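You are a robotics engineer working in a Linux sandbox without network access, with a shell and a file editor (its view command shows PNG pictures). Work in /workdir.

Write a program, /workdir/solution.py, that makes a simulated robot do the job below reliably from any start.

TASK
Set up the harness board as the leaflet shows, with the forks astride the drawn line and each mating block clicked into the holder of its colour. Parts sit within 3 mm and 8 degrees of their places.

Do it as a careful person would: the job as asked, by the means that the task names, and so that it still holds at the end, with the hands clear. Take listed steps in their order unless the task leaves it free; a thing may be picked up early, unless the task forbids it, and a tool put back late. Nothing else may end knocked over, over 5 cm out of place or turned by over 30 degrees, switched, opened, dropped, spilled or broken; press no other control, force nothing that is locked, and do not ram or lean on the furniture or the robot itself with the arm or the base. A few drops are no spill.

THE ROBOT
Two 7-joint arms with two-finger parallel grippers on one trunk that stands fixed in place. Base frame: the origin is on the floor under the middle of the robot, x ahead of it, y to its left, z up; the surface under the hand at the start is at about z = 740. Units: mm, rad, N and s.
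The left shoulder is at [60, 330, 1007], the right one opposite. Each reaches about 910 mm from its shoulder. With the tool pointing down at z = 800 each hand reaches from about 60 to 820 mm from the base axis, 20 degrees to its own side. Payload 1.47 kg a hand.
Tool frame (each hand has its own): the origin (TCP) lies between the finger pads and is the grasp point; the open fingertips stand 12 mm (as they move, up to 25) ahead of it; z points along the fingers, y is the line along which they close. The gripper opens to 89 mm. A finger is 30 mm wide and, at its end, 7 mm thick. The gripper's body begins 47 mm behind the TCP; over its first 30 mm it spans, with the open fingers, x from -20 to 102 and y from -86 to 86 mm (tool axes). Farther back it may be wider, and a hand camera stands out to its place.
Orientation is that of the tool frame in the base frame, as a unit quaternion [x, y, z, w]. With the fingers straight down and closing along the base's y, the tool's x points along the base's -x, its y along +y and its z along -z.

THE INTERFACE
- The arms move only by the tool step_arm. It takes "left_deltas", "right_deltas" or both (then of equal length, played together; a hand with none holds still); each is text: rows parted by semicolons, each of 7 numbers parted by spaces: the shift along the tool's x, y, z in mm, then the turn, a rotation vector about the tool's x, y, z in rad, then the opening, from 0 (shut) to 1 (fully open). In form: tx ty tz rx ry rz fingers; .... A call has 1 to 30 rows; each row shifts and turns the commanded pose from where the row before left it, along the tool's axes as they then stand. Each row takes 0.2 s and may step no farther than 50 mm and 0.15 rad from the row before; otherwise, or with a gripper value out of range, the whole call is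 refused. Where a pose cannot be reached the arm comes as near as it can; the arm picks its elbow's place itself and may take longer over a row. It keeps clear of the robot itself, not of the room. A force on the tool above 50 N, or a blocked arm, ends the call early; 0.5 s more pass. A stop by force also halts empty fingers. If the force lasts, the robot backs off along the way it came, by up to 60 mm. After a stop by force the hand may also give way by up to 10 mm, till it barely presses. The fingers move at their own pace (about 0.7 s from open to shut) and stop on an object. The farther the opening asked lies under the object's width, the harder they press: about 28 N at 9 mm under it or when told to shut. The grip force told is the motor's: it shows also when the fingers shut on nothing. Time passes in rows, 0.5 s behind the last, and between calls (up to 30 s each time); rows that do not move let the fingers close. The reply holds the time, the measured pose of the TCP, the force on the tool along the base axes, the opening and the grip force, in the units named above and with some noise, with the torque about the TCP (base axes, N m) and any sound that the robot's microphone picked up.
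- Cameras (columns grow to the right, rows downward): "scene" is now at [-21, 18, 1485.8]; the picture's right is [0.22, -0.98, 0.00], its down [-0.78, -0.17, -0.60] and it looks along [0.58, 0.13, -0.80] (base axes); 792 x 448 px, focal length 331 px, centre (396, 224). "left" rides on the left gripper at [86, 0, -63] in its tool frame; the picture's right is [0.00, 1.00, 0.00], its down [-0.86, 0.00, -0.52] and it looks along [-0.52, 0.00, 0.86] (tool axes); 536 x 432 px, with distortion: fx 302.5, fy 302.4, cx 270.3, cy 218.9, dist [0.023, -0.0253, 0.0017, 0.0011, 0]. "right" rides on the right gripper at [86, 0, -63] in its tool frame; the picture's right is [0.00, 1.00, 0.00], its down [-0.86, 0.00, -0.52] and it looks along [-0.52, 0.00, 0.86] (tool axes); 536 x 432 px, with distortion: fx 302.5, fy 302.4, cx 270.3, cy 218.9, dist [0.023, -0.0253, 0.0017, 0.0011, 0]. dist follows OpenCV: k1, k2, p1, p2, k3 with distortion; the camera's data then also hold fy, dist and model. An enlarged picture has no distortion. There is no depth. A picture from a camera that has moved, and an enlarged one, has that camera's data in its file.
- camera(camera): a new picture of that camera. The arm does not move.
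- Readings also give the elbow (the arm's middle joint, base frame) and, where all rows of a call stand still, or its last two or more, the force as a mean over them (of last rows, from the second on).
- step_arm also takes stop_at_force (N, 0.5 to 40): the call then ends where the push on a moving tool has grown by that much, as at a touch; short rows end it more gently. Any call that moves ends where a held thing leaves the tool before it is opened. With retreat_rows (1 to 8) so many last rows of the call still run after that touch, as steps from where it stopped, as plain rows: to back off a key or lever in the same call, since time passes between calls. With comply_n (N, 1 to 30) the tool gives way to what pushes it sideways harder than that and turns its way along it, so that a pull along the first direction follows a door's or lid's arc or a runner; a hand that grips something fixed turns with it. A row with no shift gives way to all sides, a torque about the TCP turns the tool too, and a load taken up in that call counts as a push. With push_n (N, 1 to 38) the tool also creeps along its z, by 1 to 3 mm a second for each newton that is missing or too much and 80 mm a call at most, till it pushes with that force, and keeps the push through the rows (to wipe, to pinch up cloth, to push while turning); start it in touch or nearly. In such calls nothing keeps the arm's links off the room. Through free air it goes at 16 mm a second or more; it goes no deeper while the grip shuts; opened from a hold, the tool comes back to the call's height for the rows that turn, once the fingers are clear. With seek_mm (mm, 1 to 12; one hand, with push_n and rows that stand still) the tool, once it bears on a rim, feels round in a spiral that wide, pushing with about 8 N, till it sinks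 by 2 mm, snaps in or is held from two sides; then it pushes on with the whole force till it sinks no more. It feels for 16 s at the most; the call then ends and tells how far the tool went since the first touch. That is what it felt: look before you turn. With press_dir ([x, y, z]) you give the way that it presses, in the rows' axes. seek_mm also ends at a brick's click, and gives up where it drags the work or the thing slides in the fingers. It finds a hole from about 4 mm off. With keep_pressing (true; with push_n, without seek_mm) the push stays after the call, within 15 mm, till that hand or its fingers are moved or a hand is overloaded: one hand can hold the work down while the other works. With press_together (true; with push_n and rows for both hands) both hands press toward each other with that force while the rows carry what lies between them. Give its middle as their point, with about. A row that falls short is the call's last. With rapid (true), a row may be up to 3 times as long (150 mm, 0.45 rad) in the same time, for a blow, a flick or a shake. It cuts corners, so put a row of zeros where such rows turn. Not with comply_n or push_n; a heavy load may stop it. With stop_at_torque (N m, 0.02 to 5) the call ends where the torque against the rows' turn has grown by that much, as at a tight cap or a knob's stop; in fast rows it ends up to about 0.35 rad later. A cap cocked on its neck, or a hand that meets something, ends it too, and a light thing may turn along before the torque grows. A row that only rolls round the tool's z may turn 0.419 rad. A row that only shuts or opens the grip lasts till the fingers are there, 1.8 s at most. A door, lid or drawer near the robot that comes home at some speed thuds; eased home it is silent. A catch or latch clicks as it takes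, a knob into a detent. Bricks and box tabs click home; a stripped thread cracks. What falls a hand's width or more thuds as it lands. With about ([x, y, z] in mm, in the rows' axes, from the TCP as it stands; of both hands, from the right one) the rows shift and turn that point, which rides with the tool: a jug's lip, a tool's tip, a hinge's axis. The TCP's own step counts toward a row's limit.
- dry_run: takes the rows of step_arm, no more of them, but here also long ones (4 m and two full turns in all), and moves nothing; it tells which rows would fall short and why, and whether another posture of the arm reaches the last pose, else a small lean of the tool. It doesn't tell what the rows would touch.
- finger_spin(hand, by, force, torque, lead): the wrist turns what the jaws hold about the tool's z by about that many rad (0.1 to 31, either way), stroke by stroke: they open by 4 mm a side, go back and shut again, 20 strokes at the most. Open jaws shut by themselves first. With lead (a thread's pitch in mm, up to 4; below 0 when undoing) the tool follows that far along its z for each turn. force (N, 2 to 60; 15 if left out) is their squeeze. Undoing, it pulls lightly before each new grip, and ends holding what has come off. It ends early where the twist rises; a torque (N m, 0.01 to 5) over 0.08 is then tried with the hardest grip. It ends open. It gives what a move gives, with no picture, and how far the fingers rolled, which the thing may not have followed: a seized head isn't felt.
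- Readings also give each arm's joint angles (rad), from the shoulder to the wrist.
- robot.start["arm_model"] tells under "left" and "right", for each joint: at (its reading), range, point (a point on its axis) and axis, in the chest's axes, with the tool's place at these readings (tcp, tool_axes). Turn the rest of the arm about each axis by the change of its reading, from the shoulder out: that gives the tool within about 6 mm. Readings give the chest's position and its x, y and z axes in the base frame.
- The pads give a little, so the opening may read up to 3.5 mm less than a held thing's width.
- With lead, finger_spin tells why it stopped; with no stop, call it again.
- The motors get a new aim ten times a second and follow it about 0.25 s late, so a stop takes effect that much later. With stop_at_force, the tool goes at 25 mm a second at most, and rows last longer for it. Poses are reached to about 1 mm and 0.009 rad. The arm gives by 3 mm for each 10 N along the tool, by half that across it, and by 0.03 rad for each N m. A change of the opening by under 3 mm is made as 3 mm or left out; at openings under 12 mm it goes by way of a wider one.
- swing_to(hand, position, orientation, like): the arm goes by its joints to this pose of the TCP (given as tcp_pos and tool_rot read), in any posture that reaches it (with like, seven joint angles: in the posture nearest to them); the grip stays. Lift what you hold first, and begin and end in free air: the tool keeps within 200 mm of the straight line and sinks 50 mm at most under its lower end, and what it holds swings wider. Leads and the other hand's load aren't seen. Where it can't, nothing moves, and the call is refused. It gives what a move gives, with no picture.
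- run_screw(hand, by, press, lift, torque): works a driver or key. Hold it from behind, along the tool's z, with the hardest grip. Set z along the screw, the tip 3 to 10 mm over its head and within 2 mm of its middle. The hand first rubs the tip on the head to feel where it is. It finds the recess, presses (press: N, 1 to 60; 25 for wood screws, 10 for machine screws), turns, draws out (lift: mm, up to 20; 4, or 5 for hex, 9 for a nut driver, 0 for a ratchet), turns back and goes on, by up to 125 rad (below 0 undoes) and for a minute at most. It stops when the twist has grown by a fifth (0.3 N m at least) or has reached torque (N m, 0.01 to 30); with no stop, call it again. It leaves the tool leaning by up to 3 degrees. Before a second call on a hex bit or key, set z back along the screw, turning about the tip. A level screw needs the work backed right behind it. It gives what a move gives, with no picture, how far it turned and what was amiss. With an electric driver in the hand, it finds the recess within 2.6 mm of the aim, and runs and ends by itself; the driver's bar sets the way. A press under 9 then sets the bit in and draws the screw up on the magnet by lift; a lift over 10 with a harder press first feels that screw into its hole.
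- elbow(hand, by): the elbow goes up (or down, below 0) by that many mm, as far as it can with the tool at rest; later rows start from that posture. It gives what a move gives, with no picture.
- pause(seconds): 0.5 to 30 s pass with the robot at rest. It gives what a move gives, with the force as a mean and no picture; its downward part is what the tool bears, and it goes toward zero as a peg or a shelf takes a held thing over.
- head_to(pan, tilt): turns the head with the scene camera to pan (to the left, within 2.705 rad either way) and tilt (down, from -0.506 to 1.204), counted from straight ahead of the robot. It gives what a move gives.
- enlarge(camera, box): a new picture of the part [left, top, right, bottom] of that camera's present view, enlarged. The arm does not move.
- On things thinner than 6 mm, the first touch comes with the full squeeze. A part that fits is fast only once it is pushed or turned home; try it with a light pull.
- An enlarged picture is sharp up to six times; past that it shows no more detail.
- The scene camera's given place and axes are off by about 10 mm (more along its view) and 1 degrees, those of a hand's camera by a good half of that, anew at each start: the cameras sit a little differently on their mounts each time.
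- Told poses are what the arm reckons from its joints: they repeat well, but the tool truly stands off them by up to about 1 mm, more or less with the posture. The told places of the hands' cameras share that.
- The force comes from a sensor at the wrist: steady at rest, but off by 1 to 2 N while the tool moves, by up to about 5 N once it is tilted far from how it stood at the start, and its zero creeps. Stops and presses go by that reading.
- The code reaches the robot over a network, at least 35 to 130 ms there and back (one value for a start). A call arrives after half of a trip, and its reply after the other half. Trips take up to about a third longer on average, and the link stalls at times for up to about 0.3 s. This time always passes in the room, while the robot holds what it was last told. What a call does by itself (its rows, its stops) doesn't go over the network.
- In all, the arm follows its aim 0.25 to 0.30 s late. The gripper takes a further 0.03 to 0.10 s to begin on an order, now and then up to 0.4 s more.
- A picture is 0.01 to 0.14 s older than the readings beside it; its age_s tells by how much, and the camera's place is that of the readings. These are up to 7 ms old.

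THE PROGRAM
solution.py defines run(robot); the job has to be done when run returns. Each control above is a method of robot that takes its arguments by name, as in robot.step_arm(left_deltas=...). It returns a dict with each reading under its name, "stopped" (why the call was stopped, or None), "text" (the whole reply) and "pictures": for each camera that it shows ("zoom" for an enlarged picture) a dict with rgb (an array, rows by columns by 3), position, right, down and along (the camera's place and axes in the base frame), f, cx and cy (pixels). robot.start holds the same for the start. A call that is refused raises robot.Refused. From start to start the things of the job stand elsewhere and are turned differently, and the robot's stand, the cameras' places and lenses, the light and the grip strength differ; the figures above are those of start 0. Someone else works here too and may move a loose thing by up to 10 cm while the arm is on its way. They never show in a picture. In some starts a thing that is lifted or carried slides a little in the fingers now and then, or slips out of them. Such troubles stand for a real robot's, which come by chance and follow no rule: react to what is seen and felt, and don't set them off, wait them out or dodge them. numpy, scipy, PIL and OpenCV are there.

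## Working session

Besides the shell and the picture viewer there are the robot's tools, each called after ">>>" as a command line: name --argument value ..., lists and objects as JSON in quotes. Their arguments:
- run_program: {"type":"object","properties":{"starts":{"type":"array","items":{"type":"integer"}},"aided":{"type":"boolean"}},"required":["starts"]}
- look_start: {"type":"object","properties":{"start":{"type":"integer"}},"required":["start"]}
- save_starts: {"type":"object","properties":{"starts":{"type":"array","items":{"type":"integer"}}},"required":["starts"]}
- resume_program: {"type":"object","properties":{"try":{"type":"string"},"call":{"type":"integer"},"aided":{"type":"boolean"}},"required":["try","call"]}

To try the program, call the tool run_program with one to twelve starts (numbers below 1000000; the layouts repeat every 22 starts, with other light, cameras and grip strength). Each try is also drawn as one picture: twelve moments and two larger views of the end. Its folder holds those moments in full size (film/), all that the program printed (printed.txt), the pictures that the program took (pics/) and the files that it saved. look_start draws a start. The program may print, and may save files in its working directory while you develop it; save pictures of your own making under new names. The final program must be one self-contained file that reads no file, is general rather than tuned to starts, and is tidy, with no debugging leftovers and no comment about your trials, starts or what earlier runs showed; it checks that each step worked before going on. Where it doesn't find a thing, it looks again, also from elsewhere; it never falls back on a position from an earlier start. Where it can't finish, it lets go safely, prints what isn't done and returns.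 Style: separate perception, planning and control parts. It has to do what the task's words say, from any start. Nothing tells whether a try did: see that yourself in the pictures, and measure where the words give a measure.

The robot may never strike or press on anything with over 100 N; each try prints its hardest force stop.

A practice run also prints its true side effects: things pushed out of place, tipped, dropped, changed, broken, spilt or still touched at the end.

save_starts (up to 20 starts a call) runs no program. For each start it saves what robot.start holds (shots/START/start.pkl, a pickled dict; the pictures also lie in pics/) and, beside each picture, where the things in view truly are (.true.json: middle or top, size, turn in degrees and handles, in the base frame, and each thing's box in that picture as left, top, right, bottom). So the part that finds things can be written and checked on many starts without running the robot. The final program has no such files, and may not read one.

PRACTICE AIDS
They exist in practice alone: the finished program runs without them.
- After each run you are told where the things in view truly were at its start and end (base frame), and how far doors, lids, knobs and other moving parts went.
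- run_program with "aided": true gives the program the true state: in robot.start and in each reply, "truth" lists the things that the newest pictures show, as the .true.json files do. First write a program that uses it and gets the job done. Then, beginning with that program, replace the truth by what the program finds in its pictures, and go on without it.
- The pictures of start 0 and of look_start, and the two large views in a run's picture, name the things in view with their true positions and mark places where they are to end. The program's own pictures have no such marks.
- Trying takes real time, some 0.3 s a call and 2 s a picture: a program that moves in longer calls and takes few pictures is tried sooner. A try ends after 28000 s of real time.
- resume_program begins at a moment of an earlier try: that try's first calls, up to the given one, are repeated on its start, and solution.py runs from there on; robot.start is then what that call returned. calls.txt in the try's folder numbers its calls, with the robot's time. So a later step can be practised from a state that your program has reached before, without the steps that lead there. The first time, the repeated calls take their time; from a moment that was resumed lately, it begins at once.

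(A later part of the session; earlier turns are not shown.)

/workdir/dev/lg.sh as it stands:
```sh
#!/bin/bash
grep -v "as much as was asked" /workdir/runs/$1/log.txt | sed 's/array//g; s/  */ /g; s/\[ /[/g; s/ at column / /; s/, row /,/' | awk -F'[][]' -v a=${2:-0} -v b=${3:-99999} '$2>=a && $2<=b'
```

```bash
cd /workdir; cat dev/src/00_head.py dev/src/10_models.py dev/src/15_kin.py
```

```text
"""Set up the harness board: four posts, five forks, three holders, three mating blocks.

The file has these parts: geometry, models (parts, board, robot), perception,
planning, control and the job itself. Lengths are in mm and poses are 4x4
matrices; angles are in degrees, joint angles in radians.
"""
from collections import Counter
from dataclasses import dataclass, field, replace
from functools import cached_property, lru_cache
from itertools import combinations_with_replacement, product

import cv2
import numpy as np
from scipy import fft
from scipy.optimize import least_squares
from scipy.spatial import ConvexHull
from scipy.spatial.transform import Rotation


# ======================================================================
# Geometry
# ======================================================================

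def pose(rotation, position=(0, 0, 0)):
    matrix = np.eye(4)
    matrix[:3, :3] = rotation
    matrix[:3, 3] = position
    return matrix


def shift(x=0.0, y=0.0, z=0.0):
    return pose(np.eye(3), (x, y, z))


def turn(axis, degrees):
    return pose(Rotation.from_euler(axis, degrees, degrees=True).as_matrix())


def twist(vector):
    """Pose from a shift and a rotation vector in degrees."""
    return pose(Rotation.from_rotvec(vector[3:], degrees=True).as_matrix(), vector[:3])


def inverse(matrix):
    return np.linalg.inv(matrix)


def apply(matrix, points):
    """Points (n, 3) moved by a pose, or by each of an array of poses."""
    return points @ np.swapaxes(matrix[..., :3, :3], -1, -2) + matrix[..., None, :3, 3]


def apart(a, b):
    """Distance and angle between two poses."""
    cosine = (np.trace(a[:3, :3].T @ b[:3, :3]) - 1) / 2
    return np.linalg.norm(a[:3, 3] - b[:3, 3]), np.degrees(np.arccos(np.clip(cosine, -1, 1)))


def unit(vectors):
    return vectors / (np.linalg.norm(vectors, axis=-1, keepdims=True) + 1e-12)


def box(x, y, z):
    """Corners of a box; a single number stands for a range about zero."""
    ranges = [r if isinstance(r, tuple) else (-r, r) for r in (x, y, z)]
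    return np.array(list(product(*ranges)), float)


def bevelled(corners, size):
    """Corners of a box with all its edges cut back."""
    inward = np.sign(corners.mean(0) - corners) * size
    return np.vstack([corners + inward * (1 - axis) for axis in np.eye(3)])


def loft(*levels):
    """Corners of a convex solid from (half x, half y, z) rectangles."""
    return np.vstack([box(x, y, (z, z))[::2] for x, y, z in levels])


def lathe(*levels):
    """Corners of a convex round solid from (radius, z) circles."""
    angles = np.radians(np.arange(0, 360, 15))
    return np.vstack([np.c_[r * np.cos(angles), r * np.sin(angles), np.full(len(angles), z)]
                      for r, z in levels])


def along(start, end, spacing):
    """Evenly spread points on a segment, its ends left out."""
    count = max(1, int(round(np.linalg.norm(end - start) / spacing)))
    return start + (np.arange(count)[:, None] + 0.5) / count * (end - start)


class Shape:
    """A union of convex pieces, with sample points on the edges that a camera can see.

    Openings are dark rectangles (x, y, z, half x, half y) in faces that look up.
    """

    def __init__(self, pieces, openings=(), spacing=1.5):
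        self.pieces = pieces
        self.corners = np.vstack(pieces)
        self.middle = (self.corners.min(0) + self.corners.max(0)) / 2
        self.radius = np.linalg.norm(self.corners - self.middle, axis=1).max()
        hulls = [ConvexHull(piece) for piece in pieces]
        planes = [np.unique(hull.equations.round(5), axis=0) for hull in hulls]
        self.planes = np.array([np.resize(p, (max(map(len, planes)), 4)) for p in planes])
        edges = [edge for hull in hulls for edge in self._hull_edges(hull)]
        edges += [edge for opening in openings for edge in self._rim_edges(*opening)]
        samples = [along(edge[0], edge[1], spacing) for edge in edges]
        owner = np.repeat(np.arange(len(edges)), [len(s) for s in samples])
        start, end, self.face_a, self.face_b, self.outward, self.rim = (
            np.array(column)[owner] for column in zip(*edges))
        self.points = np.vstack(samples)
        self.tangents = unit(end - start)
        self.lengths = np.linalg.norm(end - start, axis=1) / np.bincount(owner)[owner]
        self.sharp = (self.face_a * self.face_b).sum(1) < np.cos(np.radians(50))

    @staticmethod
    def _hull_edges(hull):
        for face, neighbours in enumerate(hull.neighbors):
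            for corner, other in enumerate(neighbours):
                a, b = hull.equations[[face, other], :3]
                if other > face and a @ b < 0.9999:
                    start, end = hull.points[np.delete(hull.simplices[face], corner)]
                    yield start, end, a, b, unit(a + b), False

    @staticmethod
    def _rim_edges(x, y, z, half_x, half_y):
        up = np.array([0.0, 0.0, 1.0])
        for outward in np.array([[1.0, 0, 0], [-1, 0, 0], [0, 1, 0], [0, -1, 0]]):
            centre = (x, y, z) + outward * (half_x, half_y, 0)
            half = np.cross(up, outward) * (half_x - 0.8, half_y - 0.8, 0)
            yield centre - half, centre + half, up, up, outward, True

    def first_hit(self, eye, targets):
        """Where the rays from eye meet the shape (1 is at the target, inf is a miss)."""
        height = self.planes[..., :3] @ eye + self.planes[..., 3]
        slope = np.einsum('pkc,nc->npk', self.planes[..., :3], targets - eye, optimize=True)
        slope[np.abs(slope) < 1e-9] = 1e-9
        crossing = -height / slope
        enter = np.where(slope < 0, crossing, -np.inf).max(2)
        leave = np.where(slope > 0, crossing, np.inf).min(2)
        return np.where(enter < leave, enter, np.inf).min(1)


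# ======================================================================
# Models: the parts, the board, the leaflet's plan and the robot
# ======================================================================

TABLE_Z = 740.0
BOARD_Z = 760.0
PITCH = 40.0

UNSEEN, OTHER, TABLE, WOOD, RED, GREEN, BLUE, YELLOW, DARK, PALE, HAND = range(11)
COLOURS = {'red': RED, 'green': GREEN, 'blue': BLUE}


def peg(x=0.0):
    return loft((2.45, 2.45, 0), (3.82, 3.82, 2.2), (3.82, 3.82, 14)) + (x, 0, 0)


@dataclass(frozen=True, eq=False)
class Grip:
    """Two opposite faces that the pads may close on."""
    frame: np.ndarray   # midway between the faces, with y along the closing line
    width: float        # between the faces
    span: float         # of the part along the closing line, where the fingers pass it
    half: tuple         # half the faces' extent along the frame's x and z
    edge_on: bool = False   # the hand's camera sees little of the part in this grip
    at_foot: bool = False   # good only for shifting a part that lies


def side_grip(azimuth, width, span, half, low, high, **traits):
    return Grip(shift(z=(low + high) / 2) @ turn('z', azimuth - 90), width, span, (half, (high - low) / 2), **traits)


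@dataclass(frozen=True, eq=False)
class Kind:
    """A kind of part. Its frame has the origin at the tip of its peg or plug and z up."""
    name: str
    shape: Shape
    grips: tuple
    rests: tuple        # rotations in which it can rest: upright, lying, then the rare ones
    symmetry: int       # it fits again after this turn about z
    depth: float        # how far it sinks when it goes home
    support: float      # the share of its edges that a close view has to bear out
    round: bool = False
    top_heavy: bool = False


UPRIGHT, HEAD_DOWN = np.eye(4), turn('x', 180)

POST = Kind(
    'post',
    Shape([peg(), lathe((9.45, 14), (9.45, 18)), lathe((7, 18), (7, 54)),
           lathe((7, 54), (9.9, 55.7), (9.9, 60), (8.4, 61.5))]),
    (*(side_grip(azimuth, 20, 20, 6, 52, 63) for azimuth in range(0, 180, 30)),
     side_grip(90, 19, 19, 6, 8, 20, at_foot=True)),
    (UPRIGHT, turn('x', 90), HEAD_DOWN), symmetry=90, depth=14, support=0.55, round=True, top_heavy=True)

FORK = Kind(
    'fork',
    Shape([peg()] + [bevelled(piece, 0.95) for piece in (
        box(8, 8, (14, 18)), box(5.75, 5.75, (16, 36)), box(12.75, 5.8, (34, 40)),
        box((-12.8, -9), 5.8, (37, 61.8)), box((9, 12.8), 5.8, (37, 61.8)))]),
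    (side_grip(0, 26, 26, 6, 34, 62), side_grip(90, 12, 16, 13, 34, 62, edge_on=True),
     *(side_grip(azimuth, 16, 16, 6, 6, 18, at_foot=True) for azimuth in (0, 90))),
    (UPRIGHT, turn('x', 92.6), turn('y', 76), HEAD_DOWN), symmetry=180, depth=14, support=0.55, top_heavy=True)

HOLDER = Kind(
    'holder',
    Shape([peg(-20), peg(20), box(27.85, 12.9, (14.2, 29.9))], [(0, 0, 29.9, 12.35, 7.3)]),
    (side_grip(0, 56, 56, 13, 14, 30), side_grip(90, 26, 26, 16, 14, 30)),
    (UPRIGHT, turn('x', 90), turn('x', 53), turn('y', 90), HEAD_DOWN), symmetry=180, depth=14, support=0.72)

BLOCK = Kind(
    'block',
    Shape([loft((10.65, 5.75, 0), (12, 7, 1.85), (12, 7, 11.5)), box(13.95, 8.85, (11.1, 29.9))],
          [(x, 0, 29.9, 5.05, 5.65) for x in (-6.65, 6.65)]),
    (side_grip(0, 28, 28, 9, 11, 30), side_grip(90, 18, 18, 14, 11, 30),
     Grip(shift(z=15) @ turn('x', 90), 30, 30, (11, 6))),
    (UPRIGHT, turn('x', 90), turn('y', 90), HEAD_DOWN), symmetry=180, depth=11, support=0.62)

KINDS = (POST, FORK, HOLDER, BLOCK)


def resting(kind, rest, yaw, x, y, floor):
    """Pose of a part that rests on a floor with its middle over (x, y)."""
    turned = turn('z', yaw) @ rest
    middle = turned[:3, :3] @ kind.shape.middle
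    return shift(x - middle[0], y - middle[1], floor - (kind.shape.corners @ turned[2, :3]).min()) @ turned


def hole(column, row):
    """Place in the board's frame, whose origin is in the middle of the top face.

    Columns count from the left and rows from the back, with the red stripe in front.
    """
    return shift((column - 3) * PITCH, (2 - row) * PITCH)


BOARD_HALF = (146.0, 102.0)
STRIPE_WIDTH = 8.0
BOARD = Shape([box(*BOARD_HALF, (-20, 0))],
              [(*hole(c, r)[:3, 3], 4.0, 4.0) for c in range(7) for r in range(5)], spacing=2.2)


@dataclass(frozen=True, eq=False)
class Seat:
    """Where the leaflet wants a part: its pose in the board's frame."""
    kind: Kind
    colour: int
    pose: np.ndarray
    name: str


@lru_cache(maxsize=None)
def leaflet_steps():
    """The leaflet's steps in their order, each a list of seats."""
    def seat(kind, colour, column, row, yaw, top=0, name=''):
        where = hole(column, row) @ shift(z=top - kind.depth) @ turn('z', yaw)
        return Seat(kind, colour, where, f'{name} {kind.name} at column {column}, row {row}'.strip())

    posts = [(0, 0, 0), (2, 0, 0), (2, 2, 0), (4, 2, 0)]
    forks = [(2, 1, 0), (4, 3, 0), (1, 2, 90), (3, 2, 90), (5, 1, 90)]
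    holders = {'red': (0, 2.5, 90), 'blue': (6, 0.5, 90), 'green': (4.5, 4, 0)}
    return [[seat(POST, YELLOW, *place) for place in posts],
            [seat(FORK, DARK, *place) for place in forks],
            [seat(HOLDER, COLOURS[name], *place, 0, name) for name, place in holders.items()],
            [seat(BLOCK, COLOURS[name], *place, 16, name) for name, place in holders.items()]]


SIDES = ('left', 'right')
SIGN = {'left': 1, 'right': -1}
FULL_OPENING = 89.0
POINTING_DOWN = turn('y', 180)


def tool_pose(position, heading=0.0, tilt=0.0):
    """Tool pointing down with its camera looking toward heading; tilt lifts the camera."""
    return shift(*position) @ turn('z', heading) @ POINTING_DOWN @ turn('y', tilt)


def fingertip(width):
    """How far the fingertips stand ahead of the tool point at this opening."""
    return np.sqrt(55 ** 2 - (width / 2 - 9) ** 2) - 29.7


def finger_pieces(width):
    """Boxes around the fingers and their links, in the tool frame."""
    tip, inner = fingertip(width), width / 2
    knuckle = min(inner + 53, 86)
    one = [box(16, (inner, inner + 7), (tip - 38, tip)),
           box(8, (inner, inner + 12), (tip - 38, tip - 10)),
           box(12, (inner, inner + 19), (tip - 50, tip - 38)),
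           np.vstack([box(16, (inner, inner + 33), (tip - 50, tip - 50))[::2],
                      box(18, (inner, knuckle), (tip - 72, tip - 72))[::2]])]
    return one + [piece * (1, -1, 1) for piece in one]


def housing_pieces(width):
    """Boxes around the gripper's body, its camera and the wrist, in the tool frame."""
    return [box(20, min(width / 2 + 53, 86), (-85, fingertip(width) - 72)),
            np.vstack([box((-23, 33), 50, (-47, -47))[::2], box((-36, 38), 55, (-85, -85))[::2]]),
            box((-38, 40), 55, (-150, -85)),
            box(44, 44, (-290, -150)),
            box((-57, -30), 16, (-120, -80)),
            box((30, 116), 16, (-98, -57))]


def surface_points(piece, spacing):
    """Points on the faces of a box given as eight corners in the order of box()."""
    corners = piece.reshape(2, 2, 2, 3)
    steps = []
    for axis in range(3):
        length = np.linalg.norm(np.diff(corners, axis=axis), axis=-1).max()
        steps.append(np.linspace(0, 1, int(np.ceil(length / spacing)) + 1))
    grid = np.array(list(product(*steps)))
    grid = grid[((grid == 0) | (grid == 1)).any(1)]
    u, v, w = (np.c_[1 - column, column] for column in grid.T)
    return np.einsum('ni,nj,nk,ijkc->nc', u, v, w, corners)


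@lru_cache(maxsize=None)
def gripper_points(width):
    return np.vstack([surface_points(piece, 8) for piece in finger_pieces(width)]
                     + [surface_points(piece, 18) for piece in housing_pieces(width)])


SHOULDER = {side: np.array([60.0, 330.0 * SIGN[side], 1007.0]) for side in SIDES}
TRUNK_RADIUS = 215.0    # the wrists stay this far from the robot's axis
MIRROR = {'left': np.array([-1, 1, -1, 1, -1, 1, -1]), 'right': np.ones(7)}
JOINT_LOW = np.array([-3.054, -2.024, -3.054, -0.052, -3.054, -1.658, -3.054])
JOINT_HIGH = np.array([3.054, 2.059, 3.054, 3.159, 3.054, 3.106, 3.054])
UPPER_ARM = np.array([52.5, 0, 293.0])
FOREARM = np.array([-77.5, 0, 342.5])
WRIST_TO_TOOL = np.array([-76.0, 0, 246.8])


def forward(side, joints):
    """Tool poses, elbows and wrists for an array of joint angles."""
    q = np.atleast_2d(joints) * MIRROR[side]
    upper = Rotation.from_euler('ZYZ', q[:, :3])
    fore = upper * Rotation.from_euler('Y', q[:, 3:4])
    hand = fore * Rotation.from_euler('ZY', q[:, 4:6])
    elbow = SHOULDER[side] + upper.apply(UPPER_ARM)
    wrist = elbow + fore.apply(FOREARM)
    tools = np.tile(np.eye(4), (len(q), 1, 1))
    tools[:, :3, :3] = (hand * Rotation.from_euler('Z', q[:, 6:] + np.pi)).as_matrix()
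    tools[:, :3, 3] = wrist + hand.apply(WRIST_TO_TOOL)
    return tools, elbow, wrist


def solve_arm(side, tools, spins):
    """Joint angles (tools, postures, 7) for given angles of the last joint; NaN where none.

    Also returns the cosine of the elbow's swivel away from straight up.
    """
    def dot(a, b):
        return np.einsum('...c,...c->...', a, b)

    x, y, z, position = (tools[:, None, :3, column] for column in range(4))
    spins = np.tile(spins, 2)
    branch = np.repeat([1.0, -1.0], len(spins) // 2)
    cos, sin = np.cos(spins)[:, None], np.sin(spins)[:, None]
    hand_x, hand_y = sin * y - cos * x, -sin * x - cos * y
    wrist = position - SHOULDER[side] - WRIST_TO_TOOL[0] * hand_x - WRIST_TO_TOOL[2] * z
    upper, fore = np.linalg.norm(UPPER_ARM), np.linalg.norm(FOREARM)
    straight = np.arctan2(*UPPER_ARM[::2]) - np.arctan2(*FOREARM[::2])
    with np.errstate(invalid='ignore', divide='ignore'):
        q4 = straight + np.arccos((dot(wrist, wrist) - upper ** 2 - fore ** 2) / (2 * upper * fore))
        lead = np.arctan2(UPPER_ARM[0] + FOREARM[0] * np.cos(q4) + FOREARM[2] * np.sin(q4),
                          UPPER_ARM[2] - FOREARM[0] * np.sin(q4) + FOREARM[2] * np.cos(q4))
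        line = unit(wrist)
        share = dot(line, hand_y)
        across = unit(hand_y - share[..., None] * line)
        k = -share / np.tan(q4 - lead) / np.sqrt(1 - share ** 2)
        down = k[..., None] * across + (branch * np.sqrt(1 - k ** 2))[..., None] * np.cross(line, across)
    hinge = np.cross(line, down)
    upper_x = np.cos(lead)[..., None] * down + np.sin(lead)[..., None] * line
    upper_z = np.cos(lead)[..., None] * line - np.sin(lead)[..., None] * down
    fore_x = np.cos(q4)[..., None] * upper_x - np.sin(q4)[..., None] * upper_z
    fore_z = np.sin(q4)[..., None] * upper_x + np.cos(q4)[..., None] * upper_z
    flip = np.sign(-upper_x[..., 2])
    joints = np.stack([
        np.arctan2(flip * upper_z[..., 1], flip * upper_z[..., 0]),
        flip * np.arccos(np.clip(upper_z[..., 2], -1, 1)),
        np.arctan2(flip * hinge[..., 2], -flip * upper_x[..., 2]),
        q4,
        np.arctan2(-dot(fore_x, hand_y), dot(hinge, hand_y)),
        np.arctan2(-dot(fore_z, hand_x), dot(fore_z, z)),
        np.broadcast_to(spins, q4.shape)], -1)
    return joints * MIRROR[side], -down[..., 2] / np.sqrt(1 - line[..., 2] ** 2)
```

```bash
cd /workdir; cat dev/src/40_space.py dev/src/60_control.py
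```

```text
# ======================================================================
# Planning: free space, postures and routes
# ======================================================================

class Space:
    """Sideways distance to the nearest obstacle, for points at any height."""
    LEVELS = np.r_[np.arange(TABLE_Z, 830, 2), np.arange(830, CEILING + 1, 15)]

    def __init__(self, heights, solids=()):
        self.heights = heights.copy()
        for shape, where in solids:
            for piece in shape.pieces:
                corners = apply(where, piece)
                covered = fill_hulls(MAP.size, [MAP.pixels(corners)]) > 0
                self.heights[covered] = np.maximum(self.heights[covered], corners[:, 2].max())
        layers, count = [np.zeros(MAP.size, np.uint8)], -1
        for z in self.LEVELS:
            free = (self.heights <= z).astype(np.uint8)
            if free.sum() == count:
                layers.append(layers[-1])
                continue
            count = free.sum()
            cells = np.minimum(cv2.distanceTransform(free, cv2.DIST_L2, 5), 120)
            layers.append((np.maximum(cells - 0.5, 0) * MAP.cell).astype(np.uint8))
        self.layers = np.array(layers)
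        self.layer_at = np.searchsorted(self.LEVELS, TABLE_Z - 1 + np.arange(CEILING - TABLE_Z + 3), 'right')

    def room(self, points, headroom=0.0):
        """Distance from each point to anything that reaches within headroom of its height."""
        height = (points[..., 2] - (headroom + TABLE_Z - 1)).astype(np.int32)
        return self.layers[(self.layer_at[np.clip(height, 0, len(self.layer_at) - 1)], *MAP.index(points))]

    def clearance(self, poses, points, headroom):
        """Least room around a cloud of points, at each of the poses."""
        poses, points = poses.astype(np.float32), points.astype(np.float32)
        return np.concatenate([self.room(apply(poses[i:i + 400], points), headroom).min(1)
                               for i in range(0, len(poses), 400)] + [np.zeros(0)])

    def arm_is_clear(self, elbows, wrists):
        forearm = elbows[:, None] + np.linspace(0, 1, 6)[:, None] * (wrists - elbows)[:, None]
        return (self.room(forearm, 70).min(1) > 60) & (np.linalg.norm(wrists[:, :2], axis=1) > TRUNK_RADIUS)


def strain(joints, swivel, leeway):
    """How awkward postures are: 0 is easy, inf is out of the question. Leeway widens the limits a little."""
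    margin = np.minimum(joints - JOINT_LOW, JOINT_HIGH - joints)
    q1, q3, q4, q5, q6 = (joints[..., i] for i in (0, 2, 3, 4, 5))
    cost = (2.5 * (1 - swivel) + 0.15 * q5 ** 2 + 0.05 * (q1 ** 2 + q3 ** 2)
            + (np.clip(0.4 - margin, 0, None) ** 2).sum(-1) * 15
            + np.clip(1.25 - q4, 0, None) ** 2 * 6 + np.clip(q4 - 2.5, 0, None) ** 2 * 15
            + np.clip(0.3 - q6, 0, None) ** 2 + np.clip(q6 - 2.0, 0, None) ** 2 * 5)
    reserve = np.min([2 * (margin.min(-1) - 0.12), swivel + 0.1, q4 - 0.72, 2.85 - q4,
                      2.3 - np.abs(q5), q6 + 0.9, 2.5 - q6], axis=0)
    return np.where(reserve > -0.14 * leeway, cost + 10 * np.clip(-reserve, 0, None), np.inf)


def best_postures(side, tools, space, like=None, samples=48, leeway=False):
    """The easiest posture for each tool pose (near like, if given) and its cost."""
    spins = np.linspace(JOINT_LOW[6] + 0.125, JOINT_HIGH[6] - 0.125, samples)
    postures, costs = np.zeros((len(tools), 7)), np.full(len(tools), np.inf)
    wrists = tools[:, :3, 3] - WRIST_TO_TOOL[2] * tools[:, :3, 2]
    within = np.flatnonzero(np.linalg.norm(wrists - SHOULDER[side], axis=1) < 725)
    for index in np.array_split(within, len(within) // 300 + 1) if len(within) else ():
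        joints, swivel = solve_arm(side, tools[index], spins)
        cost = strain(joints, swivel, leeway)
        liking = 0 if like is None else np.nan_to_num(3 * ((joints - like) ** 2).sum(-1))
        best = (np.arange(len(index)), (cost + liking).argmin(1))
        postures[index], costs[index] = joints[best], cost[best]
    found = np.flatnonzero(np.isfinite(costs))
    if len(found):
        costs[found[~space.arm_is_clear(*forward(side, postures[found])[1:])]] = np.inf
    return postures, costs


def posture_for(side, tool, space, like=None):
    postures, costs = best_postures(side, tool[None], space, like, samples=360, leeway=True)
    return postures[0] if np.isfinite(costs[0]) else None


def plan_route(side, start, goal, cloud, space):
    """Postures to pass on the way from start to goal, in a detour over the obstacles if need be."""
    def drawn_in(joints, share):
        wrist = forward(side, joints)[2][0] - SHOULDER[side]
        bearing = np.arctan2(wrist[1], wrist[0]) * MIRROR[side][0]
        return joints + share * (np.array([bearing, -0.55, 0, 2.1, 0, 1.6, joints[6]]) - joints)

    def margin(route):
        path = np.vstack([np.linspace(a, b, int(np.abs(b - a).max() / 0.035) + 2)
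                          for a, b in zip(route, route[1:])])
        tools, elbows, wrists = forward(side, path)
        away = np.minimum(*(np.abs(path - end).max(1) for end in (start, goal)))
        wanted = np.clip(2 + 80 * away, 0, 18)
        blocked = ~space.arm_is_clear(elbows, wrists) & (away > 0.1)
        return (space.clearance(tools, cloud, 10) - wanted - 30 * blocked).min()

    routes = [[start, goal]]
    for share, inset in ((0.12, 0.3), (0.25, 0.2), (0.25, 0.0), (0.5, 0.1), (0.5, 0.0), (1.0, 0.0)):
        vias = [drawn_in(start + t * (goal - start), share) for t in (inset, 1 - inset)]
        routes.append([start, *vias, goal])
    margins = []
    for route in routes:
        margins.append(margin(route))
        if margins[-1] >= 0:
            return route
    return routes[int(np.argmax(margins))] if max(margins) > -8 else None


def in_hops(side, route):
    """A route cut into hops so short that the tool stays near a straight line in each."""
    hops = []
    for a, b in zip(route, route[1:]):
        for count in range(1, 12):
            tools = forward(side, np.linspace(a, b, 2 * count + 1))[0][:, :3, 3]
            bulge = np.linalg.norm(tools[1::2] - (tools[:-1:2] + tools[2::2]) / 2, axis=1).max()
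            if bulge < 45 and (np.abs(b - a) / count < (1.1, 1.1, 1.1, 1.1, 1.1, 1.1, 2.6)).all():
                break
        hops += list(np.linspace(a, b, count + 1)[1:])
    return hops


def plan_viewpoint(side, mount, target, distance, heading, tilt, space, cloud):
    """A tool pose from which the hand's camera looks at target about as wished, or None."""
    tools, wishes = [], []
    for swing, lift, farther in product((0, 25, -25, 50, -50), (0, 15, -15, 30), (0, 50, 110)):
        tool = tool_pose((0, 0, 0), heading + swing, tilt + lift)
        spot = apply(tool @ mount, np.array([[0, -0.12, 1]]) * (distance + farther))[0]
        tools.append(shift(*(target - spot)) @ tool)
        wishes.append(abs(swing) / 25 + abs(lift) / 20 + farther / 40)
    tools = np.array(tools)
    costs = best_postures(side, tools, space)[1] + wishes
    costs[space.clearance(tools, cloud, 25) < 25] = np.inf
    return tools[costs.argmin()] if np.isfinite(costs.min()) else None


def bearing(side, point):
    """Heading from a shoulder to a point."""
    x, y = point[:2] - SHOULDER[side][:2]
    return np.degrees(np.arctan2(y, x))


# ======================================================================
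# Control: the arms and the cameras
# ======================================================================

class Setback(Exception):
    """A step didn't work out; the job looks again and carries on."""


class BadHold(Setback):
    """A setback after which the part in the fingers has to be taken anew."""


class Head:
    SIZE = (792, 448)

    def __init__(self, robot):
        self.robot = robot
        self.camera = Camera('scene')
        self.wide = None

    def turn_to(self, pan, tilt):
        self.robot.head_to(pan=pan, tilt=tilt)

    def look(self):
        self.wide = View(self.camera, self.robot.camera(camera='scene')['pictures']['scene'])
        return self.wide

    def look_closely(self, points):
        """An enlarged picture of the region around some points."""
        frame = framing(self.wide.project(points)[0], self.SIZE)
        return View(self.camera, self.robot.enlarge(camera='scene', box=frame)['pictures']['zoom'])


def framing(pixels, size):
    """The box with the picture's proportions that holds these pixels, at most six times enlarged."""
    size = np.array(size, float)
    low, high = np.clip(pixels.min(0), 0, size), np.clip(pixels.max(0), 0, size)
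    half = size * np.clip(((high - low) / size).max(), 1 / 6, 1) / 2
    centre = np.clip((low + high) / 2, half, size - half)
    return [int(round(v)) for v in np.r_[centre - half, centre + half]]


@dataclass
class Hold:
    """A part in the fingers, and the seat that it is meant for."""
    part: Part
    grasp: Grasp
    seat: Seat
    picked_at: np.ndarray
    setbacks: int = 0


class Arm:
    SIZE = (536, 432)

    def __init__(self, robot, side):
        self.robot, self.side = robot, side
        self.camera = Camera(side)
        self.opening = FULL_OPENING
        self.hold = None
        self.snapped = False
        self._read(robot.start)
        self.wide = View(self.camera, robot.start['pictures'][side], self.tool, self.width)

    def _read(self, reply):
        side = self.side
        self.tool = pose(Rotation.from_quat(reply[f'{side}_tool_rot']).as_matrix(), reply[f'{side}_tcp_pos'])
        self.joints = np.array(reply[f'{side}_joint angles'], float)
        self.width = reply[f'{side}_width']
        self.snapped |= 'snap' in str(reply.get('heard'))
        if self.hold is not None:
            self.hold.part.pose = self.tool @ inverse(self.hold.grasp.tool)
        return reply

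    @property
    def load(self):
        """The pieces of the part held, in the tool frame."""
        if self.hold is None:
            return []
        return [apply(inverse(self.hold.grasp.tool), piece) for piece in self.hold.part.kind.shape.pieces]

    @property
    def cloud(self):
        """Points on the hand and its load, in the tool frame."""
        return np.vstack([gripper_points(round(self.width)), *self.load])

    def find_load_at(self, where):
        """Take note of the true pose of the part held."""
        self.hold.part.pose = where
        self.hold.grasp = replace(self.hold.grasp, tool=inverse(where) @ self.tool)

    def look(self):
        reply = self.robot.camera(camera=self.side)
        self.wide = View(self.camera, reply['pictures'][self.side], self.tool, self.width, self.load)
        return self.wide

    def look_closely(self, points):
        """An enlarged picture of the region around some points."""
        local = apply(inverse(self.tool @ self.camera.mount @ self.camera.correction), points)
        pixels = local[:, :2] / local[:, 2:] * self.wide.f + self.wide.matrix[:2, 2]
        reply = self.robot.enlarge(camera=self.side, box=framing(pixels, self.SIZE))
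        return View(self.camera, reply['pictures']['zoom'], self.tool, self.width)

    def look_at(self, part):
        return self.look_closely(part.middle + box(*[part.kind.shape.radius] * 3))

    def _play(self, rows, **options):
        """Run rows of shifts and turns; tells whether they were stopped."""
        lines = [' '.join(f'{v:.5f}' for v in (*row, self.opening / FULL_OPENING)) for row in rows]
        for first in range(0, len(lines), 30):
            text = {f'{self.side}_deltas': ';'.join(lines[first:first + 30])}
            if self._read(self.robot.step_arm(**text, **options))['stopped']:
                return True
        return False

    def _rows_to(self, target, step):
        change = inverse(self.tool) @ target
        spin = Rotation.from_matrix(change[:3, :3]).as_rotvec()
        count = int(max(1, np.ceil(np.linalg.norm(change[:3, 3]) / step), np.ceil(np.linalg.norm(spin) / 0.1)))
        return [np.r_[Rotation.from_rotvec(-spin * i / count).apply(change[:3, 3]), spin] / count
                for i in range(count)]

    def move(self, target, step=25.0, **options):
        """Go in a straight line; tells whether something stopped the move."""
        return self._play(self._rows_to(target, step), **options)

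    def set_opening(self, width):
        self.opening = float(np.clip(width, 0, FULL_OPENING))
        self._play([np.zeros(6)])

    def swing(self, joints, tool=None, halvings=3):
        """Go by the joints to a posture, in shorter hops if a long one is refused; tells whether it was stopped."""
        tool = forward(self.side, joints)[0][0] if tool is None else tool
        try:
            reply = self.robot.swing_to(hand=self.side, position=tool[:3, 3].tolist(), like=joints.tolist(),
                                        orientation=Rotation.from_matrix(tool[:3, :3]).as_quat().tolist())
        except self.robot.Refused as refusal:
            if not halvings:
                raise Setback(f'the {self.side} arm cannot get there ({refusal})') from None
            midway = (self.joints + joints) / 2
            return self.swing(midway, None, halvings - 1) or self.swing(joints, tool, halvings - 1)
        return bool(self._read(reply)['stopped'])

    def route_to(self, target, space, like=None):
        goal = posture_for(self.side, target, space, like)
        return None if goal is None else plan_route(self.side, self.joints, goal, self.cloud, space)

    def travel(self, target, space, like=None):
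        """Go to a tool pose around the obstacles."""
        route = self.route_to(target, space, like)
        if route is None and self.climb(space):
            route = self.route_to(target, space, like)
        if route is None:
            raise Setback(f'the {self.side} arm has no free way')
        hops = in_hops(self.side, route)
        for joints in hops:
            if self.swing(joints, target if joints is hops[-1] else None):
                raise Setback(f'the {self.side} arm was stopped on its way')
        distance, angle = apart(self.tool, target)
        if distance > 8 or angle > 4:
            raise Setback(f'the {self.side} arm fell short')

    def climb(self, space):
        """Go some way straight up, if there is room; tells whether that worked."""
        higher = shift(z=min(90, CEILING - self.tool[2, 3])) @ self.tool
        return (higher[2, 3] > self.tool[2, 3] + 10 and posture_for(self.side, higher, space, self.joints) is not None
                and not self.move(higher, 5, stop_at_force=6))

    def hover(self, tool, space):
        """Go to the pose above a tool pose, in a posture from which the arm can reach down to it."""
        self.travel(hover_over(tool, self.cloud), space, posture_for(self.side, tool, space))

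    def approach(self, target):
        """Go in a straight line through what should be free air."""
        if self.move(target, 5, stop_at_force=6):
            raise Setback(f'the {self.side} hand met something')

    def feel_down(self, target, force):
        """Go gently to a pose, or till the push reaches force; returns how far above it the tool ends."""
        self.snapped = False
        self.move(target, 1, stop_at_force=force)
        return self.tool[2, 3] - target[2, 3]

    def rise(self):
        """Go straight up till the hand and its load clear all parts."""
        height = CRUISE_Z - apply(self.tool, self.cloud)[:, 2].min()
        if height > 2 and self.move(shift(z=height) @ self.tool, 15):
            raise Setback(f'the {self.side} hand was stopped as it rose')

    def grips(self, grip):
        """Whether the fingers stand as far apart as the faces of a grip."""
        return grip.width - 4 < self.width < grip.span + 3

    def let_go(self):
        grasp, self.hold = self.hold.grasp, None
        self.set_opening(grasp.opening)
```

```bash
cd /workdir; cat dev/t28.py; echo ------; cat dev/t15.py; echo -----; cat dev/rec.py; echo ----; cat dev/t25.py; cat dev/sg.sh; ls runs | tail -12
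```

```text
from ev import *
def bench_at(R,i):
    e=[e for e in R.events('bench') if e[1]<=i+1][-1]
    parts=[Part(KINDS[k],c,T,s and seatof(s)) for k,c,T,s in e[3]]
    return Bench(e[2],parts,e[4].astype(np.float32),e[5],[])
if __name__=='__main__':
    R=Run('020_start17');b=bench_at(R,403)
    f=[p for p in b.loose_parts() if p.kind is FORK][0];f.seat=[s for s in leaflet_steps()[1] if 'column 1' in s.name][0];b.move_board(b.board)
    e=R.at(403,'held')[0];tool=e[1][5];where=e[3]
    part=[p for p in b.parts if p.kind is HOLDER and p.colour==BLUE][0];seat=[s for s in leaflet_steps()[2] if s.colour==BLUE][0]
    er=b.errand(part,seat);m=er.from_rest(part.pose);print(m.side,m.final,m.cost,vec(m.grasp.tool))
    g=Grasp(inverse(where)@tool,m.grasp.grip,m.grasp.cost);print(vec(g.tool))
    for gg in (m.grasp,g):
        goals=er.stages[0][0];T=goals@gg.tool
        print(er._holding('right',[gg],goals,True,True),tilt_of(T),best_postures('right',T,er.space,leeway=True)[1],room_for_hand(gg.grip,T,er.space),best_postures('right',shift(z=92)@T,er.space,leeway=True))
------
from t12 import *
def setup(n,x,y):
    cor,board=pickle.load(open(f'/workdir/dev/cal/{n}.pkl','rb'));h,racks=pickle.load(open(f'/workdir/dev/cal/h{n}.pkl','rb'))
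    P=loadparts(n);p=min(P,key=lambda p:np.linalg.norm(p.middle[:2]-(x,y)))
    b=Bench(board,P,h,racks,[]);seat=None
    for step in leaflet_steps():
        if step[0].kind is p.kind:
            seat=[s for s in step if s.colour==p.colour][0];break
        for s in step:
            q=[q for q in b.loose_parts() if q.kind is s.kind and q.colour==s.colour]
            if q: q[0].seat=s
    b.move_board(board)
    return b,p,seat
def why(side,grasps,where,space):
    out=[]
    for g in grasps:
        t=where@g.tool
        if not upright_enough(t): continue
        ik=best_postures(side,t[None],space)[1][0];f,h=gripping_points(g.grip)
        out.append((g.grip.width,round(tilt_of(t)),round(np.degrees(np.arctan2(-t[1,0],-t[0,0]))),round(ik,1),int(space.clearance(t[None],f,1.5)[0]),int(space.clearance(t[None],h,4)[0])))
    return out
if __name__=='__main__':
  for n,x,y in [(30,584,336),(31,734,6),(37,745,16),(40,749,351),(41,393,-428)]:
    b,p,seat=setup(n,x,y);e=b.errand(p,seat);print(n,p.kind.name,'board',b.board[:2,3],yaw_of(b.board),'seat',(b.board@seat.pose)[:3,3])
    for s in SIDES:
        w=[o for o in why(s,e.grasps,p.pose,e.space) if np.isfinite(o[3])]
        print(' ',s,sorted(set(w),key=lambda o:-min(o[4],o[5]-2))[:8])
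    if n==41:
      for s in SIDES:
        w=[o for tt in symmetric_turns(p.kind) for o in why(s,e.grasps,b.board@seat.pose@tt,e.space) if np.isfinite(o[3])]
        print('  seat',s,sorted(set(w),key=lambda o:-min(o[4],o[5]-2))[:8])
-----


# ---------------- development wrapper (not part of the final program) ----------------
import pickle as _pk, time as _tm, traceback as _tb
np.set_printoptions(precision=1, suppress=True, linewidth=170)
def _vec(T): return np.r_[T[:3, 3], Rotation.from_matrix(T[:3, :3]).as_rotvec(degrees=True)]
class _Rec:
    def __init__(s, robot):
        s._r = robot; s.start = robot.start; s.Refused = robot.Refused; s.log = [('start', {}, s._strip(robot.start))]; s.t = 0; s.ev = []; s.txt = []
    def _strip(s, r):
        r = dict(r)
        if r.get('pictures'):
            r['pictures'] = {k: {**v, 'rgb': cv2.imencode('.png', np.ascontiguousarray(v['rgb']), [cv2.IMWRITE_PNG_COMPRESSION, 1])[1].tobytes()} for k, v in r['pictures'].items()}
        return r
    def __getattr__(s, name):
        def call(**kw):
            t = _tm.time()
            try: r = getattr(s._r, name)(**kw)
            except s.Refused as e:
                s.log.append((name, kw, str(e))); s.say('REFUSED', e); raise
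            s.t += _tm.time() - t
            s.log.append((name, kw, s._strip(r if name in ('camera', 'enlarge') else {**r, 'pictures': None})))
            if name in ('camera', 'enlarge'): s.lastpic = len(s.log) - 1
            extra = [l for l in r['text'].split('\n') if l and not l.startswith(('left', 'right', 'chest', 'head', 'clock'))]
            if name in ("step_arm", "swing_to"):
                odd = [l for l in extra if not l.startswith(("stopped", "done", "truth", "picture"))]
                if r["stopped"] and "as much as was asked" not in r["stopped"] or odd: s.say("   reply", str(r["stopped"])[:90], odd)
            return r
        return call
    def say(s, *a): s.txt.append(f'[{len(s.log) - 1}] ' + ' '.join(str(x) for x in a))
def _pp(p): return (KINDS.index(p.kind), p.colour, p.pose.copy())
def _hook(owner, name, after):
    f = getattr(owner, name) if owner else globals()[name]
    def g(*a, **k):
        r = f(*a, **k); after(r, *a, **k); return r
    setattr(owner, name, g) if owner else globals().__setitem__(name, g)
def _vw(v): return (REC.lastpic, v.camera.name, v.camera.mount, v.camera.correction, v.camera.table_colour, v.tool, v.width)
def _sighted(tag):
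    def after(r, part, *rest):
        view = rest[-1]; f = sight.fit
        if tag == 'home': ok, r = r, f.pose
        REC.ev.append((tag, _vw(view), _pp(part), r))
        REC.say('  ', tag, part.kind.name, None if r is None else (apply(r, part.kind.shape.middle[None])[0], _vec(inverse(part.pose) @ r)), 'sup %.2f' % f.support, ok if tag == 'home' else '')
    return after
def _seat(r, seat, board, view, parts):
    REC.ev.append(('seat', _vw(view), seat.name, board, [_pp(p) for p in parts], r)); REC.say('   seat', seat.name, None if r is None else _vec(inverse(board @ seat.pose) @ r))
def _plan(r, bench, seats):
    if r is None: return REC.say('PLAN none')
    p, s, m = r
    REC.say('PLAN', p.kind.name, p.middle, s and s.name, m.side, 'w', m.grasp.grip.width, 'tilt %.0f>%.0f' % (tilt_of(p.pose @ m.grasp.tool), tilt_of(m.goal @ m.grasp.tool)), 'final' if m.final else m.goal[:3, 3], 'cost %.1f' % m.cost)
def _surveyed(r, job):
    b = job.bench; REC.ev.append(('bench', len(REC.log), b.board, [(*_pp(p), p.seat and p.seat.name) for p in b.parts], b.heights.astype(np.float16), b.racks, {s: a.camera.correction for s, a in job.arms.items()}))
    REC.say('SURVEY', _vec(b.board), len(b.parts), 'parts,', len(b.loose_parts()), 'loose')
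    if len(b.parts) < 15: print('survey: only', len(b.parts))
_hook(None, 'sight_resting', _sighted('rest')); _hook(None, 'sight_held', _sighted('held')); _hook(None, 'sight_seat', _seat); _hook(None, 'plan_next', _plan)
_hook(Job, 'survey', _surveyed); _hook(None, 'is_home', _sighted('home')); _hook(Job, 'push_in', lambda r, job, arm, tool: REC.say('   PUSH', arm.hold.part.kind.name, 'w', arm.hold.grasp.grip.width, 'tilt %.0f' % tilt_of(tool), 'short %.1f' % r, arm.snapped))
_hook(Arm, 'feel_down', lambda r, arm, target, force: force != 5 and REC.say('   feel', force, 'left %.1f' % r))
_hook(Arm, 'set_opening', lambda r, arm, w: w < arm.width - 3 and REC.say('   grip %.1f' % arm.width))
_hook(Setback, '__init__', lambda r, e, msg: REC.say('SETBACK', msg))
_co = Job.carry_out
Job.carry_out = lambda self, troubles: _co(self, troubles[:2])
_run = run
def run(robot):
    rec = _Rec(robot); t = _tm.time()
    globals()['REC'] = rec
    try: _run(rec)
    except Exception: print(_tb.format_exc()[-1500:])
    finally:
        _pk.dump(rec.log, open('rec.pkl', 'wb')); _pk.dump(rec.ev, open('ev.pkl', 'wb')); open('log.txt', 'w').write('\n'.join(rec.txt) + '\n')
        print('calls', len(rec.log), 'real', round(_tm.time() - t), 'in robot', round(rec.t))
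----
from ev import *
for d in sys.argv[1:]:
    R=Run(d)
    for i,(n,kw,r) in enumerate(R.L):
        if isinstance(r,str):
            s=kw['hand'];q0=np.array(R.readings(i)[f'{s}_joint angles']);q=np.array(kw['like']);T,e,w=forward(s,np.array([q0,q]))
            print(d,i,s,'from',q0,T[0,:3,3].round(),'tilt %.0f'%tilt_of(T[0]),'\n      to',q,T[1,:3,3].round(),'tilt %.0f'%tilt_of(T[1]),'elbow',e[1].round(),'wrist',w[1].round(), 'cam',apply(T[1],np.array([[116.,0,-80]]))[0].round())
#!/bin/bash
/workdir/dev/lg.sh "$@" | grep -v " rest \| seat \| grip \|home .*True\| held .*sup 0.[789]" | sed 's/; the commanded pose is now the measured one//' | cut -c1-150
023_start54
023_start56
024_start55
024_start57
024_start58
024_start59
024_start60
024_start62
024_start63
024_start64
024_start65
024_start78
```

```bash
cd /workdir; export OMP_NUM_THREADS=1 OPENBLAS_NUM_THREADS=1; dev/sg.sh 024_start65 | head -90; cat dev/ev.py | head -60
```

```text
[62] SURVEY [586.5 90.3 760. -0. -0. -90. ] 15 parts, 15 loose
[62] PLAN post [578.2 427. 770.8] post 2,0 left w 20 tilt -0>0 final cost 1.2
[80] PUSH post w 20 tilt -0 short 0.8 False
[83] PLAN post [429.6 408.3 770.8] post 0,0 left w 20 tilt 0>-0 final cost 1.3
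[102] PUSH post w 20 tilt -1 short 0.0 False
[105] PLAN post [774.9 326.1 770.8] post 4,2 left w 20 tilt -13>-13 final cost 1.6
[123] PUSH post w 20 tilt -13 short 0.2 False
[126] PLAN post [751. 182.9 770.8] post 2,2 left w 20 tilt -13>-13 final cost 1.7
[137] reply stopped in row 7 (left hand): the held thing left the tool; the commanded pose is now the []
[137] SETBACK the left hand was stopped as it rose
[196] SURVEY [586.4 90.1 760. -0. -0. -90. ] 15 parts, 12 loose
[196] PLAN none
[196] SETBACK no post can be taken
[252] SURVEY [586.4 90.2 760. -0. -0. -90. ] 15 parts, 12 loose
[252] PLAN none
[252] SETBACK no post can be taken
[309] SURVEY [586.6 90.3 760. -0. -0. -90. ] 15 parts, 12 loose
[309] PLAN none
[309] SETBACK no post can be taken
[366] SURVEY [586.3 90.1 760. -0. -0. -90. ] 15 parts, 12 loose
[366] PLAN none
[366] PLAN fork [426. 135.6 770.9] fork 5,1 left w 26 tilt -0>-0 final cost 0.9
[385] PUSH fork w 26 tilt 1 short 0.9 False
[388] PLAN fork [453.2 64.5 770.9] fork 2,1 left w 26 tilt 0>0 final cost 0.8
[405] PUSH fork w 26 tilt 1 short 1.9 False
[408] PLAN fork [345. 131.9 771. ] fork 3,2 right w 26 tilt -0>0 final cost 1.0
[430] PUSH fork w 26 tilt -0 short 1.5 False
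[433] PLAN fork [418.6 213.7 770.9] fork 4,3 right w 26 tilt 0>0 final cost 1.0
[451] feel 12 left 7.9
[451] PUSH fork w 26 tilt 1 short 2.7 False
[454] PLAN fork [415.3 291.2 770.9] fork 1,2 left w 26 tilt 0>0 final cost 1.0
[475] PUSH fork w 26 tilt 1 short 1.7 False
[478] PLAN holder [755.4 -279.9 754.9] blue holder 6,0.5 right w 56 tilt -0>-0 final cost 1.2
[499] PUSH holder w 56 tilt 0 short 0.9 False
[502] PLAN holder [370.6 -36. 755. ] green holder 4.5,4 left w 56 tilt -0>-0 final cost 0.8
[525] PUSH holder w 56 tilt 1 short 0.2 False
[528] PLAN holder [669.5 -278.3 754.9] red holder 0,2.5 right w 56 tilt -13>-13 final cost 1.8
[550] PUSH holder w 56 tilt -11 short 0.6 False
[553] PLAN block [389. -120.7 748.9] blue block 6,0.5 right w 28 tilt 64>-26 final cost 4.8
[574] feel 30 left 19.4
[574] PUSH block w 28 tilt -26 short 1.9 True
[576] PLAN block [586.8 -237.2 748.9] green block 4.5,4 right w 28 tilt -26>64 [375. 0. 740.] cost 6.1
[593] reply stopped in row 11 (right hand): the held thing left the tool; the commanded pose is now th []
[593] SETBACK the right hand met something
[655] SURVEY [586.5 90. 760. -0. -0. -90. ] 15 parts, 3 loose
[655] PLAN none
[655] PLAN block [361.8 32.2 748.9] green block 4.5,4 right w 28 tilt 64>-26 final cost 4.2
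[676] feel 30 left 17.6
[676] PUSH block w 28 tilt -29 short 2.4 True
[678] PLAN none
[678] SETBACK no block can be taken
[737] SURVEY [586.3 90.2 760. -0. -0. -90. ] 15 parts, 2 loose
[737] PLAN none
[737] PLAN none
[737] SETBACK no block can be taken
[793] SURVEY [586.3 90.2 760. -0. -0. -90.1] 15 parts, 2 loose
[793] PLAN none
[793] PLAN none
[793] SETBACK no block can be taken
[850] SURVEY [586.5 90.2 760. -0. -0. -90. ] 15 parts, 2 loose
[850] PLAN none
[850] PLAN none
from dbg import *
class Run:
    def __init__(s,d):
        if not d.startswith('/'): d='/workdir/runs/'+d
        s.L=pickle.load(open(d+'/rec.pkl','rb'));s.E=pickle.load(open(d+'/ev.pkl','rb'))
    def pic(s,i):
        p=dict(list(s.L[i][2]['pictures'].values())[0]);p['rgb']=cv2.imdecode(np.frombuffer(p['rgb'],np.uint8),1);return p
    def view(s,vw,load=()):
        i,name,mount,cor,tc,tool,width=vw
        return View(Camera(name,mount,cor,tc),s.pic(i),tool,width,load)
    def events(s,tag): return [e for e in s.E if e[0]==tag]
    def at(s,i,tag=None): return [e for e in s.E if e[0]!='bench' and e[1][0]==i and tag in(None,e[0])]
    def truth(s,i): return s.L[i][2].get('truth',[])
    def readings(s,i):
        while not isinstance(s.L[i][2],dict) or 'left_tool_rot' not in s.L[i][2]: i-=1
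        return s.L[i][2]
    def wide(s,i):
        name=s.L[i][1]['camera'];vw=[e[1] for e in s.E if e[0]!='bench' and e[1][1]==name]
        r=s.readings(i);v=min(vw,key=lambda v:abs(v[0]-i))
        return s.view((i,*v[1:5],pose(Rotation.from_quat(r[f'{name}_tool_rot']).as_matrix(),r[f'{name}_tcp_pos']),r[f'{name}_width']))
def mk(pp): return Part(KINDS[pp[0]],pp[1],pp[2])
def seatof(name): return [s for st in leaflet_steps() for s in st if s.name==name][0]
def show(R,i,plain=False):
    ev=R.at(i)
    if not ev: im=bgr(R.wide(i))
    else:
        v=R.view(ev[0][1]);im=bgr(v)
        for e in [] if plain else ev:
            if e[0] in('rest','held','home'):
                p=mk(e[2]);draw(v,p.kind.shape,p.pose if e[3] is None else e[3],im=im,col=(0,0,255) if e[3] is None else (255,255,255))
            elif e[0]=='seat' and e[5] is not None:
                s=seatof(e[2])
                if s.kind is BLOCK: draw(v,HOLDER.shape,e[5]@shift(z=-19),im=im,col=(255,0,255))
                else: draw(v,BOARD,e[5]@inverse(s.pose),im=im,col=(255,0,255))
    cv2.putText(im,str(i),(4,20),0,0.7,(0,255,255),2);return im
if __name__=='__main__':
    ims=[]
    for a in sys.argv[3:]:
        if '_' in a: R=Run(a)
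        else: ims.append(show(R,int(a.rstrip('p')),a.endswith('p')))
    mont(ims,'/workdir/dev/a.png',int(sys.argv[1]),float(sys.argv[2]))
```

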